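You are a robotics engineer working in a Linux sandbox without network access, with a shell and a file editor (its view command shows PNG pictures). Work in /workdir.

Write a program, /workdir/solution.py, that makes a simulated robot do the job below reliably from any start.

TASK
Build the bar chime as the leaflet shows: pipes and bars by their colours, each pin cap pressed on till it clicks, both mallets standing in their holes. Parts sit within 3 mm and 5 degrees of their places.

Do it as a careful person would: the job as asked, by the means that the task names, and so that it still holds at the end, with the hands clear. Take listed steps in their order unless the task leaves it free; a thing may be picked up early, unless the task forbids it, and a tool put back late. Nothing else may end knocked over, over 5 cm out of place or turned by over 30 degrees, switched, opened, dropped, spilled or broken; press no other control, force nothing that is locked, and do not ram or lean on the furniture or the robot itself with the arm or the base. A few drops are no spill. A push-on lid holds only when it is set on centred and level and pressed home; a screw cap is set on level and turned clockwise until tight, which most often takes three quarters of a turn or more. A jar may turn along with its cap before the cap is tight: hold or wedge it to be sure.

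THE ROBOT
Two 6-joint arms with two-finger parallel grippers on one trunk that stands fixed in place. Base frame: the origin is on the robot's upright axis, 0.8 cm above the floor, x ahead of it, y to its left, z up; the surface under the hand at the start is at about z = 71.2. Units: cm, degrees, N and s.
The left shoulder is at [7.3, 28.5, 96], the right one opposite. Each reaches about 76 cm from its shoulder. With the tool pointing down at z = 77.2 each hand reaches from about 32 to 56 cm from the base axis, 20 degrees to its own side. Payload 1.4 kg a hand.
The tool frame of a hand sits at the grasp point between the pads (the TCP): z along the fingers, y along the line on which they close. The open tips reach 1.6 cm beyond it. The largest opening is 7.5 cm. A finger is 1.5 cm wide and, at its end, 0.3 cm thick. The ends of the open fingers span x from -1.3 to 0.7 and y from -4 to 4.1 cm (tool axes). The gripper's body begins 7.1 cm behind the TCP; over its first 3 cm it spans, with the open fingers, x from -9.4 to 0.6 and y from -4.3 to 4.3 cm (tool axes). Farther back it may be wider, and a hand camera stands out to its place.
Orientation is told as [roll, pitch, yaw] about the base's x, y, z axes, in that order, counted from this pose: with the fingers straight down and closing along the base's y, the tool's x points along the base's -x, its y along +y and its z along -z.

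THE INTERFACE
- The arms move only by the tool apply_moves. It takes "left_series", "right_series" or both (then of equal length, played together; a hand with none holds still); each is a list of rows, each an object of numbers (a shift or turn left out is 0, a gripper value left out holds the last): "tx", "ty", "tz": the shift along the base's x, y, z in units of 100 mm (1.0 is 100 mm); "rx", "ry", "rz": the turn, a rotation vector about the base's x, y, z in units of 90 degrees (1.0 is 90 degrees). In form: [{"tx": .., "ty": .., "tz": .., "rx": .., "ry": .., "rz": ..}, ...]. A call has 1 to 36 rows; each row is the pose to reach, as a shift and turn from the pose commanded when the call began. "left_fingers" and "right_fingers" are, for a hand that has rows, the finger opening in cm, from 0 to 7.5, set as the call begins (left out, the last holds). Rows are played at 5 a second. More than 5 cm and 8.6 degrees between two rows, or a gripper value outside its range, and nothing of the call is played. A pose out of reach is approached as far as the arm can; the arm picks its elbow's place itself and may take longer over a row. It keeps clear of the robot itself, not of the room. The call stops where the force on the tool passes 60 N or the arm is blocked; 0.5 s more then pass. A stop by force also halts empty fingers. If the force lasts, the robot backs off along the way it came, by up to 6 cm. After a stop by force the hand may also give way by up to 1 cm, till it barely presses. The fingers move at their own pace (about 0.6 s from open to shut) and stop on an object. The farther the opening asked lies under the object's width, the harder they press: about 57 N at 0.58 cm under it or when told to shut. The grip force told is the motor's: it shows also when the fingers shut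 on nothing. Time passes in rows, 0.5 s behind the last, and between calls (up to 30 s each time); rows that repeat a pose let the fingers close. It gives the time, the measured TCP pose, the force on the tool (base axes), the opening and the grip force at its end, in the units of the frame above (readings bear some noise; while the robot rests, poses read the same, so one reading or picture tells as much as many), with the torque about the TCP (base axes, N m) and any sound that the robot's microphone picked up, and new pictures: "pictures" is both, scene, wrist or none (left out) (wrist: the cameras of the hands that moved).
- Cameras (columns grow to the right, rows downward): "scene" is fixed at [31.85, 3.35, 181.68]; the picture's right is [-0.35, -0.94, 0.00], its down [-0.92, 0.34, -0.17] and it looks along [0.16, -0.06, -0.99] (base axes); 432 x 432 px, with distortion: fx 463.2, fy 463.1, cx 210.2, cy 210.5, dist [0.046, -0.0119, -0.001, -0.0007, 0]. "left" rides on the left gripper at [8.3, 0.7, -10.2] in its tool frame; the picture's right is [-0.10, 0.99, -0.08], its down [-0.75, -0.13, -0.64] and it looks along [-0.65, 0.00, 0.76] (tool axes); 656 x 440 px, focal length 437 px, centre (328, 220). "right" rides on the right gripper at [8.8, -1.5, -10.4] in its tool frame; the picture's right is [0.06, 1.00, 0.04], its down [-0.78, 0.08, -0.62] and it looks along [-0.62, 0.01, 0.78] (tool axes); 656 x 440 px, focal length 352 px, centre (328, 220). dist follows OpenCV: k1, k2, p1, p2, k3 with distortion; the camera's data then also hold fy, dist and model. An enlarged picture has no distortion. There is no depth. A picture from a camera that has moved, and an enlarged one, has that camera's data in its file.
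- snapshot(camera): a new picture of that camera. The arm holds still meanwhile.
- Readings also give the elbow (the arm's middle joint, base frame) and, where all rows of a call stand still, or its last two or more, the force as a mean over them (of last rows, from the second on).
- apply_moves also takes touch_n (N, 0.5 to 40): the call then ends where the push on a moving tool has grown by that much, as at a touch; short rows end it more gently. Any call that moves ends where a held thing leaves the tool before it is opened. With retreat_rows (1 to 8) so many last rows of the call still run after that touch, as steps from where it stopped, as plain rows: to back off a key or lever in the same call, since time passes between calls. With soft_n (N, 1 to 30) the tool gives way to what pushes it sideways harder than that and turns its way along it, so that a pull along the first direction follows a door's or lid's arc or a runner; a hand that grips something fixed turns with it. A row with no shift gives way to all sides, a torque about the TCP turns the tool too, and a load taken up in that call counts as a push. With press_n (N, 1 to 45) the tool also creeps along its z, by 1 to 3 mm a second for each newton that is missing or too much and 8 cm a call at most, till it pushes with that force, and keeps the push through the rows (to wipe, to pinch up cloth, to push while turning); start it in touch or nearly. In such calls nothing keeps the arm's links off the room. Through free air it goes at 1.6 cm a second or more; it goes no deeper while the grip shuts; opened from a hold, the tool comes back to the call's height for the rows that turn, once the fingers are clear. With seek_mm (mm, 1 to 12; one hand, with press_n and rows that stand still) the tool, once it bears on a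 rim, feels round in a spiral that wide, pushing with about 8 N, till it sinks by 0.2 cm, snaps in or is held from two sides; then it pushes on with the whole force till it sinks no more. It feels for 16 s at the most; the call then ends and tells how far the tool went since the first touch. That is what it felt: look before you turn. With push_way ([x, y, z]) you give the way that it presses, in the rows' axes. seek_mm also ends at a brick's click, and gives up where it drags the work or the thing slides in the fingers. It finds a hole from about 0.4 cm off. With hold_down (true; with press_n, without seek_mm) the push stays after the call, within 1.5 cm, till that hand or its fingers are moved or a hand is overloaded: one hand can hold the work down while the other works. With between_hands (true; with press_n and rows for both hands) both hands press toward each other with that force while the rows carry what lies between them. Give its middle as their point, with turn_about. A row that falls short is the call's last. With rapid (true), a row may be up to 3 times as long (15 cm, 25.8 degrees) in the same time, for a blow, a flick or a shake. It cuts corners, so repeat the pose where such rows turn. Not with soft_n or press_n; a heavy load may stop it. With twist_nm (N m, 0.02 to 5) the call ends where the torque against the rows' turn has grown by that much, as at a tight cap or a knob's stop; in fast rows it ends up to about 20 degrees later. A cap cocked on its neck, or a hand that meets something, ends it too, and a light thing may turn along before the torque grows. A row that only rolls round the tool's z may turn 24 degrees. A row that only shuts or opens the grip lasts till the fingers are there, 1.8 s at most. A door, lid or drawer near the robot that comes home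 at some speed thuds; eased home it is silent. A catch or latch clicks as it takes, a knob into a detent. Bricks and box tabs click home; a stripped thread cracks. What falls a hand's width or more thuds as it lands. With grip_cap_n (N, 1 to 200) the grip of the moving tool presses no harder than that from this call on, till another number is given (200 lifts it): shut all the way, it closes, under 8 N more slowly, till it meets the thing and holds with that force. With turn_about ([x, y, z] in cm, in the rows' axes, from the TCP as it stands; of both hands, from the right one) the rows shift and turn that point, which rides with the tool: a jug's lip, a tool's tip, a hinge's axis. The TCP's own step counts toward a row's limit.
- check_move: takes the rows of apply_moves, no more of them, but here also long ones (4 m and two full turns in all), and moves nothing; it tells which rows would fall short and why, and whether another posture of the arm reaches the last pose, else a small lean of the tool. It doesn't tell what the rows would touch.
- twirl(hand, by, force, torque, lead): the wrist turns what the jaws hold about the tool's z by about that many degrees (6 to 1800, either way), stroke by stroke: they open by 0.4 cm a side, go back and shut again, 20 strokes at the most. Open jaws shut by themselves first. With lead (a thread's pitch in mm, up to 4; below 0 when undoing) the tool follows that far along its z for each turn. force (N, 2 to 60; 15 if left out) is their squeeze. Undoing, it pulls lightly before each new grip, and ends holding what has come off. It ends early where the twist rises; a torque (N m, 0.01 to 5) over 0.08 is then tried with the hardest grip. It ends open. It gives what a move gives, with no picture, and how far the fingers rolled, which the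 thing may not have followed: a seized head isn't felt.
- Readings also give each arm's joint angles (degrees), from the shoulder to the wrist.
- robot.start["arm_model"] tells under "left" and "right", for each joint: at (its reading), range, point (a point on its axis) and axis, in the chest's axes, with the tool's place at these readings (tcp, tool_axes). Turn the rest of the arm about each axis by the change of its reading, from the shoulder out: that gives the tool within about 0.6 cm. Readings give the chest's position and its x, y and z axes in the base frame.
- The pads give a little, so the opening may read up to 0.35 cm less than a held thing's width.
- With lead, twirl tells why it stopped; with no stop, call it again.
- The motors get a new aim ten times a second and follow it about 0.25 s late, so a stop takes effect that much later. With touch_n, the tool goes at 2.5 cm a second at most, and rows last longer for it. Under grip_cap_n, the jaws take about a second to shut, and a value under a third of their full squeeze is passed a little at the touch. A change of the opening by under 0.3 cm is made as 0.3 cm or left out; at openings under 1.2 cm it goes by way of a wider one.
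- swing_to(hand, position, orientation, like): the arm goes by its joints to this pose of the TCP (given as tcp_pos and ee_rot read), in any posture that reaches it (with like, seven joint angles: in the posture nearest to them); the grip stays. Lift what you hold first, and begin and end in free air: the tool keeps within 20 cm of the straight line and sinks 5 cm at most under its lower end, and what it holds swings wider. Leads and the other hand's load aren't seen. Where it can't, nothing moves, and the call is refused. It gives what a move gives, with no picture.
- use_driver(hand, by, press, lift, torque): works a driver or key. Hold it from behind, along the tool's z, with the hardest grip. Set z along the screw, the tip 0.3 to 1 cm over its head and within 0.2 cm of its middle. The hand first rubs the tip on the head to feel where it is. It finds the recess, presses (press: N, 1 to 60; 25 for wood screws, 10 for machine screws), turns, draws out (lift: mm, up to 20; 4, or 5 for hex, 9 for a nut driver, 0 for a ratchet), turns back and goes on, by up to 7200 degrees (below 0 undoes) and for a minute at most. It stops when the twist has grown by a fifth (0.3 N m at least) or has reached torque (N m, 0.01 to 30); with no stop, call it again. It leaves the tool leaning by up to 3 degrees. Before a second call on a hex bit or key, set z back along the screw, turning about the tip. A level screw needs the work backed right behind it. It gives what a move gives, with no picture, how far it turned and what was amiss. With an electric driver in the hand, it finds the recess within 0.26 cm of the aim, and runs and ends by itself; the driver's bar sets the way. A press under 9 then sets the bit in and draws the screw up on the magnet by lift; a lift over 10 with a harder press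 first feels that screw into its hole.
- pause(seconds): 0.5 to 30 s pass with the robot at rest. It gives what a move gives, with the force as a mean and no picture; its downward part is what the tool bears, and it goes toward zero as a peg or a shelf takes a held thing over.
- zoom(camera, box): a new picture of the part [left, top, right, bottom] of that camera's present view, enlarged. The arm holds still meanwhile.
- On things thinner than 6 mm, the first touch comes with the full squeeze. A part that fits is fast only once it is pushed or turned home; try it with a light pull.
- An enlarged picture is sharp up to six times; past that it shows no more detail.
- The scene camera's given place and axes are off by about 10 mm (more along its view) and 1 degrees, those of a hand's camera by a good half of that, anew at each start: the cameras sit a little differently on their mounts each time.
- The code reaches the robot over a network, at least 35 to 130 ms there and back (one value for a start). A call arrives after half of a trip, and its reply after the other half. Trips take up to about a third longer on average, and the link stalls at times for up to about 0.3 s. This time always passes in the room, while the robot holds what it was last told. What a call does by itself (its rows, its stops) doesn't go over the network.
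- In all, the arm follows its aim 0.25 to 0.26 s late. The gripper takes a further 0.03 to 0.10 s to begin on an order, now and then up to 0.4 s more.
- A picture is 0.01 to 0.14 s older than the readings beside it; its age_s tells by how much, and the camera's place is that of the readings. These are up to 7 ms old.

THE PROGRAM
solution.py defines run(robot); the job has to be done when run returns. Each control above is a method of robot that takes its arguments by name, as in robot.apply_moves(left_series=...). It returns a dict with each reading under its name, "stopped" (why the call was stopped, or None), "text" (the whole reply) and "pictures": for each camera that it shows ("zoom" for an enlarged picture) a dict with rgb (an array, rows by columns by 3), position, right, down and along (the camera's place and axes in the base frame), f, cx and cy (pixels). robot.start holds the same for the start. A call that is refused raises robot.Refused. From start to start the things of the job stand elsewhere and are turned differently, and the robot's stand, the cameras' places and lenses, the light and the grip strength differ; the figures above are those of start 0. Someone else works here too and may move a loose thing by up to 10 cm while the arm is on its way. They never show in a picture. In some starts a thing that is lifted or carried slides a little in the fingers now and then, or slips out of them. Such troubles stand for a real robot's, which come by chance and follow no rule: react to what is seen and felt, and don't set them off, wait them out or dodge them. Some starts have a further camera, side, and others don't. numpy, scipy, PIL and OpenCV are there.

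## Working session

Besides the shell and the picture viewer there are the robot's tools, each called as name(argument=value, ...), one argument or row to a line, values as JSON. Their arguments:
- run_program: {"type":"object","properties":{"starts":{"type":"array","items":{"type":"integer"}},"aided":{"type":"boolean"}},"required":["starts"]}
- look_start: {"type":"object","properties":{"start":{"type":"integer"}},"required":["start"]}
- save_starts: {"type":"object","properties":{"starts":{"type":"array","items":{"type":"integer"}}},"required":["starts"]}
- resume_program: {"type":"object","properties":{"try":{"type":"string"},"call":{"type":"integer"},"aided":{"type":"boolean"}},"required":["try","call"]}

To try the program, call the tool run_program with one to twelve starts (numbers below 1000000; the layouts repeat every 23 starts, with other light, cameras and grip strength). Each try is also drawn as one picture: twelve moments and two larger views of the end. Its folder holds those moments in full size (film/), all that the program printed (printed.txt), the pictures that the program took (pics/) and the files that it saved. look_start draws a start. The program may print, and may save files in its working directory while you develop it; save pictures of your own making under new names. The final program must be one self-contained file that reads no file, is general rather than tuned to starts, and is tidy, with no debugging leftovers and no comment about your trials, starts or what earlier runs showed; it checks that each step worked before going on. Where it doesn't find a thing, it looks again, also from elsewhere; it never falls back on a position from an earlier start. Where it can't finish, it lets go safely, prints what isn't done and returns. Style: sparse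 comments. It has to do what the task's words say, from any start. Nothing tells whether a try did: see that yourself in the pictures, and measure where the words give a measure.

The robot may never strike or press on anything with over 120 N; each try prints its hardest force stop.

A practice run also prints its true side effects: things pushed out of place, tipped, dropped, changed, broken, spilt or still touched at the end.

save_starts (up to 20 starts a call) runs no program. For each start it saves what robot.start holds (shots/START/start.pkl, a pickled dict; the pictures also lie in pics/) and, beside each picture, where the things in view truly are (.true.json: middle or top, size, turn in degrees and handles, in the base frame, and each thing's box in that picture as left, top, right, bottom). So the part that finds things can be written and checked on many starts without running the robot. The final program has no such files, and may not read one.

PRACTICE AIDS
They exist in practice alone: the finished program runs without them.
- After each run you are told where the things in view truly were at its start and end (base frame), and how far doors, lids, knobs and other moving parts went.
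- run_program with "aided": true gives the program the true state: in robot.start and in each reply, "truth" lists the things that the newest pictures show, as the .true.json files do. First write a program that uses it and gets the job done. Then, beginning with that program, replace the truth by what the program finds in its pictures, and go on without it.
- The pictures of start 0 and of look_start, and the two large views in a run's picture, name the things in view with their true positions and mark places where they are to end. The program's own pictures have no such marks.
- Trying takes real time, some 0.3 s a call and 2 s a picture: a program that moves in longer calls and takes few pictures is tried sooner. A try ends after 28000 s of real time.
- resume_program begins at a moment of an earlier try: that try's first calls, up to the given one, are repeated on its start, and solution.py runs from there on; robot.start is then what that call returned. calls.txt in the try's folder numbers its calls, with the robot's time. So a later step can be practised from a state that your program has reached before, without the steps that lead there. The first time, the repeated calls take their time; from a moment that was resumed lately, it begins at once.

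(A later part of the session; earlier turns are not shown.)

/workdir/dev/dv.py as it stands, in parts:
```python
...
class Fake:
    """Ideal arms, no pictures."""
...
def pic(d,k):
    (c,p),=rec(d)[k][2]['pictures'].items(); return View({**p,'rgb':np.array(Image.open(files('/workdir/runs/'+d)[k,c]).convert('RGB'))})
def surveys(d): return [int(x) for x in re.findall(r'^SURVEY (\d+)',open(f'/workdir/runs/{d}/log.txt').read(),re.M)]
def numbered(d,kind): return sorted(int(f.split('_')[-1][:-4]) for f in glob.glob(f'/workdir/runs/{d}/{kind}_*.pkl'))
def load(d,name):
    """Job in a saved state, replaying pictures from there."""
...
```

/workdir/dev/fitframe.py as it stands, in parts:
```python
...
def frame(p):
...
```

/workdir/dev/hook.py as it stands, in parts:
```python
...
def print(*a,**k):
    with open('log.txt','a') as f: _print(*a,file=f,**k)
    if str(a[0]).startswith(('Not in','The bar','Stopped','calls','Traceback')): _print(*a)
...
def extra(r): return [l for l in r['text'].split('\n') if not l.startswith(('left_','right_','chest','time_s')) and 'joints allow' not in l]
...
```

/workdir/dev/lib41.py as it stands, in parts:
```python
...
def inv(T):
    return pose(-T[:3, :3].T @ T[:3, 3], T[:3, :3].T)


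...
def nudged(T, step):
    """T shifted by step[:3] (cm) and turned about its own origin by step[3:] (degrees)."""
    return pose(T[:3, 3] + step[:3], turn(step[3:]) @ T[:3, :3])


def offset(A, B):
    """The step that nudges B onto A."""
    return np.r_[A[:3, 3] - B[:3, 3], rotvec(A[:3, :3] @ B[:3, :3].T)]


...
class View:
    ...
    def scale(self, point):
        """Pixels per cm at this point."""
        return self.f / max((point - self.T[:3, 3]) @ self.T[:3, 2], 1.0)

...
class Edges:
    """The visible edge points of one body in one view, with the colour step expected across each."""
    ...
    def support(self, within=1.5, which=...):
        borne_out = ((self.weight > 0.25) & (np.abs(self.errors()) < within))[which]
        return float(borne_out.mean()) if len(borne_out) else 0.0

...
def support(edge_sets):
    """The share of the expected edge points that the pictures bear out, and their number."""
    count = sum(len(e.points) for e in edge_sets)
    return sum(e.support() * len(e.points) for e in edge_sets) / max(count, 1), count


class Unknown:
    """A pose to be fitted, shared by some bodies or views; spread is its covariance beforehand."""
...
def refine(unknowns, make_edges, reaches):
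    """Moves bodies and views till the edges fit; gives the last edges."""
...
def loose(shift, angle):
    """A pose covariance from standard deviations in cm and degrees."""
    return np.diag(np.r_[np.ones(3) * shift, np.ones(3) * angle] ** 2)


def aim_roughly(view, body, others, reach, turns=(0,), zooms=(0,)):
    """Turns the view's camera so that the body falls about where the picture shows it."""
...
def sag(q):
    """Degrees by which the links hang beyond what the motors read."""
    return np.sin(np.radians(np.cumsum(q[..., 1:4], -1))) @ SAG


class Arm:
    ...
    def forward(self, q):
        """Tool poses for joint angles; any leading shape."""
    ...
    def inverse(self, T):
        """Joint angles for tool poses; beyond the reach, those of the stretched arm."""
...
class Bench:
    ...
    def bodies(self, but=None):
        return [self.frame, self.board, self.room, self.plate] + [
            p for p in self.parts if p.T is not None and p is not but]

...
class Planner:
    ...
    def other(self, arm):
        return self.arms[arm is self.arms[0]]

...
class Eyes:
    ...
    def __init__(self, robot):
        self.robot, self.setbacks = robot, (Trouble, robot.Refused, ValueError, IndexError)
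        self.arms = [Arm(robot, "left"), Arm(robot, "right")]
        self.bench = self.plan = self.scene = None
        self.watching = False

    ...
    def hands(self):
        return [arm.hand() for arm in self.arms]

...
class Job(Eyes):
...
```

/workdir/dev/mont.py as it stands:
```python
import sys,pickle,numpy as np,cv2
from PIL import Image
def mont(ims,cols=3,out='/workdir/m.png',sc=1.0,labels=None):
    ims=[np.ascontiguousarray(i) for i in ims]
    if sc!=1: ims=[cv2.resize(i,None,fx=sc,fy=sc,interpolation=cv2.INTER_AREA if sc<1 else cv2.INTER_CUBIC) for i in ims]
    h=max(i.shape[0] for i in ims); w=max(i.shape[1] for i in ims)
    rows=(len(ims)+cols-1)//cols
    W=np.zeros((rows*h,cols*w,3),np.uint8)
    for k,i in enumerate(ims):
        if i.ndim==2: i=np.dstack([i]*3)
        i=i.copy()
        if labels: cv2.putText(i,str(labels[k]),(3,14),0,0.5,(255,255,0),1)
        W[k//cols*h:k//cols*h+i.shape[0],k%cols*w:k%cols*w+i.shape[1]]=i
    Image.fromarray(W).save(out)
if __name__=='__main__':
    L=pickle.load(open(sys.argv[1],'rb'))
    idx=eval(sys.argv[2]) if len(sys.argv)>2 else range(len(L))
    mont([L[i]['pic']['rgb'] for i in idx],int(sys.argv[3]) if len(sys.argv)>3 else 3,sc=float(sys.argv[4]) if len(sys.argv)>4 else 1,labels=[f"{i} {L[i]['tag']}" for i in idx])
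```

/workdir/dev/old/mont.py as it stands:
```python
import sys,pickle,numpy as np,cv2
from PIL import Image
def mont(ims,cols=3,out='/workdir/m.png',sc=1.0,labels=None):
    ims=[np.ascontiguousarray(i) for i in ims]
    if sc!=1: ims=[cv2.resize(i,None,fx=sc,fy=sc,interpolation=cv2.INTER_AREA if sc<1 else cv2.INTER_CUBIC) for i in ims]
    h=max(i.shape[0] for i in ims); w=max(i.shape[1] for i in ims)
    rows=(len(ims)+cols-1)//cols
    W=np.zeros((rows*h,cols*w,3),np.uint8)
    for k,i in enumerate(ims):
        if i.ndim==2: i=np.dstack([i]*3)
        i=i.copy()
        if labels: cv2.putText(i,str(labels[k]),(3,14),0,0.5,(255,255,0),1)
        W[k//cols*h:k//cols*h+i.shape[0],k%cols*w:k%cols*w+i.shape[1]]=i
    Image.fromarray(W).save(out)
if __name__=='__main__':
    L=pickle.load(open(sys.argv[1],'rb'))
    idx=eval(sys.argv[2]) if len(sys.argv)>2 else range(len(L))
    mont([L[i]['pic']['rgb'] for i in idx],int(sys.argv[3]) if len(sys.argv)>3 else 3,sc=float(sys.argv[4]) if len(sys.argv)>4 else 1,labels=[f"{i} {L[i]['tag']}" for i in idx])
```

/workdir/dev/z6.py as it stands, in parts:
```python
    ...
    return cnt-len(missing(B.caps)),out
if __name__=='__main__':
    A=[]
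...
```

```bash
cd /workdir/dev; cat > z8.py <<'E'
from dv import *
from multiprocessing import Pool
def one(a):
    d,n=a; J,S=load(d,f'si_{n}'); B=J.bench; part=B.parts[S['part']]; arm=J.arms[S['arm']]; out=[]
    for j,a in enumerate([arm,J.plan.other(arm)][:1+S['watching']]):
        v=pic(d,S['k']+j); v.T=a.T@a.mount; bodies=B.bodies()+J.hands()
        if len(Edges(v,B.frame,bodies).points)<150: continue
        aim_roughly(v,B.frame,bodies,2.2*v.scale(S['args'][0]),(-1.5,0,1.5),(-.08,-.04,0,.04,.08))
        sh,c=support(refine([Unknown([v],loose(1.5,1))],lambda:[Edges(v,B.frame,bodies)],(16,12,8,5,3,2)))
        out.append((n,J.arms.index(a),j,a.read,v.T@inv(a.mount),sh,c,a.T,J.plan.other(a).read))
    return out
if __name__=='__main__':
  for d in sys.argv[1:]:
    N=numbered(d,'si'); N=[n for n,m in zip(N,[0]+N) if n-m>10]
    R=sum(Pool(2).map(one,[(d,n) for n in N]),[]); pickle.dump(R,open(f'z8_{d}.pkl','wb')); A=Job(Fake(0)).arms
    for n,k,j,read,T,sh,c,M,_ in R:
        if sh>.6: print(n,'lr'[k],'HO'[j],A[k].inverse(read).round(),'%.2f'%sh,'model err',offset(T,M).round(1),'read err',offset(T,read).round(1))
E
python z8.py 042_start17
```

```text
70 l H [10. 23. 94. 36. 88. -6.] 0.89 model err [ 0.1 -0.1  0.1  0.  -0.1  0.1] read err [-1.1 -1.4 -0.2  0.1  2.1 -1.8]
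70 r O [ 30. -29. 142.  14.  66. -20.] 0.79 model err [ 0.3 -0.1  0.   0.3  0.1 -0.1] read err [-1.4 -2.4 -2.8 -5.5  6.  -1.9]
92 l H [  9.  20. 104.  21.  68. -30.] 0.89 model err [ 0.  -0.1  0.1  0.2 -0.   0.1] read err [-1.3 -1.4 -0.3  0.3  2.1 -1.9]
92 r O [ 26. -22. 121.  36.  65. -27.] 0.86 model err [ 0.2 -0.   0.2  0.2 -0.1 -0.1] read err [-1.9 -2.3 -2.3 -5.1  6.3 -1.5]
115 r H [44. 51. 59. 17. 78. -9.] 0.81 model err [-1.   0.2  0.2 -0.2  0.2  0.2] read err [-1.8 -3.2 -3.1 -7.8  5.3 -1.5]
115 l O [-18. -37. 137.  50.  59. -44.] 0.83 model err [ 0.   0.2  0.2 -0.1  0.1  0.2] read err [-0.8 -0.9 -0.1 -0.9  1.7 -1.8]
138 l H [ 17.  32.  89.  26.  64. -37.] 0.89 model err [ 0.  -0.1  0.1  0.4 -0.1  0.1] read err [-1.5 -1.3 -0.3  0.8  2.1 -1.9]
138 r O [-36. -18. 125.  73.  40. -99.] 0.67 model err [ 0.1 -0.2 -0.  -0.2  0.3 -0.1] read err [-2.7  0.9 -0.7  2.7  6.9 -0.4]
161 r H [ 34.  51.  58.  29.  65. -31.] 0.77 model err [-1.4  0.3  0.2 -0.3  0.2  0.1] read err [-2.9 -2.9 -2.5 -6.8  6.1 -1.2]
161 l O [-31. -25. 123.  70.  51. -73.] 0.81 model err [-0.1  0.1  0.2 -0.1  0.3  0.1] read err [-0.7 -1.1  0.1 -1.2  1.6 -1.8]
183 r H [ 32.  54.  51.  41.  68. -36.] 0.85 model err [-1.8  0.3  0.2 -0.4  0.3  0.3] read err [-3.7 -2.9 -2.1 -6.6  6.5 -0.8]
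183 l O [-17. -30. 126.  61.  54. -56.] 0.78 model err [0.  0.1 0.2 0.1 0.2 0.2] read err [-0.9 -0.9  0.  -0.7  1.8 -1.7]
240 l H [ 9. 43. 68. 58. 94. 22.] 0.89 model err [ 0.1 -0.1  0.1  0.   0.1  0.1] read err [-1.  -1.5  0.   0.   2.2 -1.7]
240 r O [ -9. -11. 112.  61.  40. -77.] 0.88 model err [ 0.3 -0.3 -0.  -0.2 -0.  -0.1] read err [-2.5 -0.8 -1.4 -0.7  7.5 -0.9]
262 l H [13. 49. 58. 63. 95. 27.] 0.90 model err [ 0.1 -0.   0.   0.1 -0.   0.2] read err [-1.2 -1.4 -0.1  0.3  2.1 -1.7]
262 r O [  4.  -7. 115.  41.  44. -59.] 0.87 model err [ 0.4 -0.2  0.1 -0.1 -0.2 -0.2] read err [-2.2 -1.5 -1.8 -2.4  7.3 -1.4]
284 l H [20. 44. 66. 60. 96. 33.] 0.87 model err [ 0.1 -0.1  0.1  0.2 -0.1  0. ] read err [-1.3 -1.3 -0.   0.5  1.9 -1.8]
284 r O [ 11.   1. 114.  28.  46. -50.] 0.88 model err [ 0.5 -0.2  0.2 -0.1 -0.2 -0.3] read err [-2.  -2.  -2.  -3.5  7.  -1.6]
306 l H [ 23.  52.  51.  60. 101.  35.] 0.86 model err [ 0.1 -0.1  0.1 -0.1 -0.1  0.1] read err [-1.4 -1.3 -0.2  0.5  2.  -1.8]
306 r O [ 16.  10. 109.  21.  49. -44.] 0.87 model err [ 0.5 -0.2  0.2 -0.1 -0.2 -0.2] read err [-1.8 -2.2 -2.1 -4.1  6.9 -1.6]
329 r H [ 43.  50.  58.  36. 103.  27.] 0.81 model err [-1.   0.3  0.1  0.1  0.2  0.1] read err [-2.4 -3.5 -2.1 -7.7  5.7 -0.9]
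329 l O [-45. -23. 129.  74.  41. -92.] 0.86 model err [-0.   0.1 -0.1 -0.4  0.1 -0.2] read err [-0.4 -1.1  0.  -1.7  0.9 -2. ]
370 l O [-32. -31. 134.  62.  43. -72.] 0.83 model err [ 0.1  0.2 -0.1 -0.4  0.2  0.1] read err [-0.6 -1.  -0.2 -1.5  1.4 -1.8]
515 r H [38. 52. 51. 46. 98. 24.] 0.71 model err [-1.6  0.4 -0.  -0.1  0.5  0.2] read err [-3.4 -3.3 -2.  -7.3  6.5 -0.6]
515 l O [-32. -32. 134.  62.  43. -71.] 0.83 model err [ 0.1  0.2 -0.1 -0.4  0.2  0.1] read err [-0.6 -1.  -0.2 -1.5  1.4 -1.8]
578 l H [14. 38. 75. 65. 90. -3.] 0.82 model err [ 0.1 -0.1  0.1  0.1 -0.1  0.2] read err [-1.  -1.2  0.2  0.3  1.8 -1.6]
617 l H [18. 43. 66. 69. 90.  2.] 0.79 model err [ 0.1 -0.   0.1 -0.   0.2  0.2] read err [-1.1 -1.1  0.2  0.3  2.1 -1.6]
617 r O [ 20. -44. 139.  36.  58. -29.] 0.79 model err [ 0.4 -0.2  0.2  0.5  0.4 -0.4] read err [-1.6 -2.  -2.5 -4.   7.2 -2. ]
638 l H [ 24.  19. 108.  20.  94.   6.] 0.73 model err [ 0.1 -0.   0.1 -0.   0.4  0. ] read err [-1.4 -1.  -0.2  0.6  2.4 -2. ]
638 r O [ 50. -35. 142.  15.  88.   1.] 0.64 model err [ 0.2 -0.1  0.1  0.1  0.5 -0.4] read err [-0.7 -3.  -3.  -7.7  4.6 -2.2]
660 r H [45. 46. 63. 30. 89.  3.] 0.69 model err [-0.6  0.1  0.2 -0.1  0.1  0. ] read err [-1.7 -3.6 -2.3 -7.9  5.  -1.2]
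660 l O [-33. -30. 138.  58.  43. -74.] 0.81 model err [ 0.1  0.   0.1 -0.1  0.4 -0.3] read err [-0.5 -1.1  0.1 -1.3  1.6 -2.2]
675 l H [26. 47. 59. 62. 90. -0.] 0.85 model err [ 0.  -0.1  0.   0.4  0.1  0.1] read err [-1.5 -1.2 -0.1  1.   2.1 -1.8]
675 r O [-11. -32. 131.  54.  43. -63.] 0.66 model err [ 0.5 -0.3  0.2 -0.3  0.5 -0.4] read err [-2.3 -0.6 -1.6 -0.7  8.1 -1.5]
693 r H [41. 49. 55. 42. 87. -1.] 0.68 model err [-1.2  0.3  0.2 -0.2  0.5  0.1] read err [-2.8 -3.4 -1.9 -7.6  5.9 -0.8]
693 l O [-17. -36. 142.  45.  48. -52.] 0.80 model err [0.1 0.1 0.2 0.1 0.4 0.2] read err [-0.8 -0.9 -0.  -0.7  2.  -1.8]
730 r H [38. 45. 62. 39. 92. 10.] 0.74 model err [-0.9  0.2  0.1  0.3 -0.2  0.1] read err [-2.7 -3.4 -1.9 -6.8  5.7 -0.9]
745 l H [33. 46. 62. 46. 91.  0.] 0.80 model err [ 0.  -0.2  0.1  0.5  0.  -0.1] read err [-1.8 -1.2 -0.3  1.5  2.1 -2. ]
745 r O [  7. -40. 143.  28.  58. -29.] 0.70 model err [ 0.2 -0.2  0.2 -0.3 -0.1 -0.4] read err [-2.2 -1.5 -2.4 -3.2  7.4 -2. ]
```

```bash
cd /workdir/dev; time python z8.py 042_start16 039_start98 039_start99 040_start100 039_start103 040_start120 >/dev/null; cat > z9.py <<'E'
from dv import *
A=Job(Fake(0)).arms
D={}
for f in sorted(glob.glob('z8_*.pkl')):
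    d=f[3:-4]; S=pickle.load(open(f'/workdir/runs/{d}/st_{surveys(d)[0]}.pkl','rb')); M=[a[1] for a in S['arms']]; X=[]
    for n,k,j,read,T,sh,c,_,_ in pickle.load(open(f,'rb')):
        F=pickle.load(open(f'/workdir/runs/{d}/si_{n}.pkl','rb'))['F']
        if sh>.64: X.append((k,A[k].inverse(read),inv(T@M[k])@F))
    D[d]=(S['F'],M,[(np.array([x[1] for x in X if x[0]==k]),np.array([x[2] for x in X if x[0]==k])) for k in (0,1)])
def resid(d,x,extra):
    F0,M,X=D[d]; frame=nudged(F0,np.r_[x[:3],0,0,x[3]]); out=[]
    for k,(q,seen) in enumerate(X):
        z=x[5:17].reshape(2,6)[k]; s=seen.copy(); s[:,:3,3]*=1+x[4]; T=A[k].forward(q+z+sag(q))@M[k]@s
        out.append(np.c_[T[:,:3,3]+extra(k,q,z)-frame[:3,3],Rotation.from_matrix(T[:,:3,:3]@frame[:3,:3].T).as_rotvec(degrees=True)])
    return out
W=np.array([.1,.1,.1,.2,.2,.2])
if __name__=='__main__':
  for d in D:
    X=D[d][2]; res=lambda x:resid(d,x,lambda k,q,z:x[17:].reshape(2,3)[k])
    def err(x):
        R=res(x)
        for r,(q,_) in zip(R,X): r[q[:,2]<85,:3]*=[.02,.3,.3]
        return np.r_[np.vstack(R).__truediv__(W).ravel(),x[5:17]/3,x[17:]/3]
    x=least_squares(err,np.zeros(23),loss='soft_l1',f_scale=2).x; print(d)
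    for k,r in enumerate(res(x)):
        z=x[5:17].reshape(2,6)[k]; p=z[1:4].sum()+.7; q=X[k][0]; print(' ','lr'[k],z,'pitch %.1f'%p,'c',x[17:].reshape(2,3)[k])
        if abs(p)>2.5:
            for i in np.argsort(q[:,2])[:11]:
                if q[i,2]<100: P=A[k].forward(q[i])[:3,3]-A[k].base; print('       q3 %.0f tcp %.0f  w %.2f'%(q[i,2],np.linalg.norm(P),1-r[i,0]/(.42*p)),-r[i,:3])
E
python z9.py
```

```text
039_start103
  l [ 0.12 -0.66  0.23  0.8  -1.12  2.11] pitch 1.1 c [-0.09  0.08  0.09]
  r [-0.01 -0.36 -0.21  3.25  2.24  2.56] pitch 3.4 c [ 0.09 -0.08 -0.09]
       q3 54 tcp 62  w 0.97 [-0.05  0.    0.05]
       q3 56 tcp 62  w 0.77 [-0.32  0.17 -0.13]
       q3 58 tcp 67  w 0.90 [-0.14  0.01  0.07]
       q3 60 tcp 64  w 0.91 [-0.12  0.08  0.14]
       q3 61 tcp 61  w 0.87 [-0.19  0.16  0.09]
       q3 63 tcp 61  w 0.92 [-0.11  0.12  0.17]
       q3 70 tcp 51  w 1.06 [ 0.08 -0.11  0.09]
       q3 74 tcp 54  w 0.99 [-0.01 -0.14  0.1 ]
       q3 85 tcp 50  w 0.98 [-0.03 -0.02  0.1 ]
       q3 89 tcp 50  w 1.03 [ 0.05 -0.1   0.06]
       q3 98 tcp 45  w 1.03 [ 0.04 -0.12 -0.01]
039_start98
  l [-1.31 -0.59  0.68  4.07 -2.75 -3.14] pitch 4.9 c [ 1.07 -0.22 -0.29]
       q3 60 tcp 46  w 0.72 [-0.58  0.14 -0.06]
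       q3 62 tcp 51  w 0.79 [-0.42  0.11  0.02]
       q3 65 tcp 40  w 0.89 [-0.23  0.01 -0.13]
       q3 66 tcp 47  w 0.92 [-0.17  0.03  0.19]
       q3 70 tcp 44  w 0.92 [-0.17  0.02 -0.04]
       q3 75 tcp 50  w 0.93 [-0.14  0.03  0.12]
       q3 77 tcp 45  w 0.95 [-0.11  0.2   0.03]
       q3 77 tcp 42  w 0.95 [-0.09  0.04 -0.06]
       q3 83 tcp 37  w 0.98 [-0.04 -0.08 -0.11]
       q3 87 tcp 41  w 0.96 [-0.08 -0.07 -0.02]
       q3 95 tcp 35  w 1.01 [ 0.02  0.   -0.03]
  r [ 0.12 -0.22  0.63 -1.6   0.46 -1.9 ] pitch -0.5 c [-1.07  0.22  0.29]
039_start99
  l [-0.04 -0.74  1.03 -0.1   1.14 -0.83] pitch 0.9 c [-0.77 -0.05  0.06]
  r [-0.58  0.04  0.82  3.61 -2.5  -2.28] pitch 5.2 c [ 0.77  0.05 -0.06]
       q3 54 tcp 65  w 0.89 [-0.25  0.08  0.11]
       q3 61 tcp 54  w 0.84 [-0.35  0.05 -0.16]
       q3 81 tcp 57  w 1.04 [ 0.08 -0.1   0.15]
       q3 91 tcp 53  w 0.98 [-0.04 -0.06  0.04]
       q3 98 tcp 40  w 1.01 [ 0.01 -0.17 -0.02]
040_start100
  l [-0.84 -0.54  0.76 -0.53 -2.03 -0.57] pitch 0.4 c [ 0.73 -0.05 -0.02]
  r [-0.19 -0.59  0.35 -3.74  0.05  2.77] pitch -3.3 c [-0.73  0.05  0.02]
       q3 49 tcp 55  w 1.20 [-0.27 -0.02 -0.04]
       q3 50 tcp 61  w 1.23 [-0.32 -0.03  0.03]
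       q3 50 tcp 56  w 1.19 [-0.26  0.03 -0.01]
       q3 53 tcp 65  w 1.24 [-0.32  0.03  0.03]
       q3 55 tcp 57  w 1.17 [-0.23 -0.01  0.04]
       q3 58 tcp 57  w 1.13 [-0.17 -0.05  0.02]
       q3 59 tcp 53  w 1.14 [-0.19  0.    0.01]
       q3 63 tcp 55  w 1.17 [-0.23  0.09  0.01]
040_start120
  l [-0.73 -0.44  0.68  1.69 -1.77  2.98] pitch 2.6 c [0.01 0.03 0.07]
       q3 59 tcp 58  w 0.87 [-0.15  0.02 -0.09]
       q3 59 tcp 48  w 0.89 [-0.13 -0.03 -0.01]
       q3 61 tcp 53  w 0.88 [-0.14 -0.07  0.01]
       q3 63 tcp 52  w 0.84 [-0.17 -0.09 -0.07]
       q3 86 tcp 45  w 0.93 [-0.08 -0.1  -0.02]
       q3 89 tcp 47  w 0.90 [-0.11 -0.08 -0.02]
  r [-0.58 -0.63  0.32  2.48 -0.53 -0.96] pitch 2.9 c [-0.01 -0.03 -0.07]
       q3 48 tcp 67  w 0.77 [-0.28 -0.01 -0.  ]
       q3 49 tcp 59  w 0.70 [-0.36  0.16 -0.09]
       q3 52 tcp 61  w 0.79 [-0.26  0.08 -0.  ]
       q3 53 tcp 56  w 0.87 [-0.16  0.05 -0.04]
       q3 53 tcp 59  w 0.80 [-0.24  0.09 -0.01]
       q3 56 tcp 63  w 0.79 [-0.25  0.06 -0.03]
       q3 56 tcp 58  w 0.81 [-0.22  0.13 -0.04]
       q3 59 tcp 55  w 0.85 [-0.18  0.16  0.02]
       q3 59 tcp 60  w 0.86 [-0.17  0.05  0.03]
       q3 63 tcp 57  w 0.88 [-0.15  0.08 -0.02]
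       q3 64 tcp 65  w 0.81 [-0.22  0.12 -0.05]
042_start16
  l [ 0.53 -0.59 -0.27 -0.24  0.61 -0.12] pitch -0.4 c [-0.94  0.2   0.52]
  r [-0.47 -0.65 -1.9   7.22 -1.03  2.81] pitch 5.4 c [ 0.94 -0.2  -0.52]
       q3 52 tcp 57  w 0.76 [-0.53  0.13 -0.22]
       q3 56 tcp 57  w 0.93 [-0.16  0.03 -0.16]
       q3 57 tcp 64  w 0.97 [-0.07 -0.06 -0.14]
       q3 58 tcp 60  w 0.80 [-0.44  0.04 -0.13]
       q3 59 tcp 59  w 0.83 [-0.39  0.04 -0.15]
       q3 61 tcp 55  w 0.92 [-0.18 -0.05 -0.24]
       q3 64 tcp 55  w 0.98 [-0.03 -0.12 -0.11]
       q3 82 tcp 57  w 0.91 [-0.21 -0.16 -0.06]
042_start17
  l [ 0.25 -0.66  1.46  0.24 -0.23  0.22] pitch 1.7 c [-1.02 -0.29  0.14]
  r [ 0.59 -0.42  1.75  6.12  1.91 -1.14] pitch 8.1 c [ 1.02  0.29 -0.14]
       q3 51 tcp 59  w 0.24 [-2.59  0.17  0.05]
       q3 51 tcp 58  w 0.33 [-2.29  0.1  -0.22]
       q3 55 tcp 57  w 0.45 [-1.88  0.07 -0.02]
       q3 58 tcp 59  w 0.55 [-1.56  0.05 -0.01]
       q3 58 tcp 61  w 0.40 [-2.07  0.09  0.09]
       q3 59 tcp 64  w 0.53 [-1.61 -0.04  0.11]
       q3 62 tcp 56  w 0.58 [-1.44  0.03  0.05]
       q3 63 tcp 59  w 0.68 [-1.1  -0.05  0.04]
real	1m43.290s
user	3m20.404s
sys	0m1.536s
```

```bash
cd /workdir; wc -l src/*.py; cat build.sh
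```

```text
   514 src/1_vis.py
   225 src/2_kit.py
   253 src/3_arm.py
   331 src/4_bench.py
   243 src/5_plan.py
   269 src/6_eyes.py
   250 src/7_job.py
  2085 total
#!/bin/sh
cd /workdir; cat src/*.py "$@" > solution.py
```

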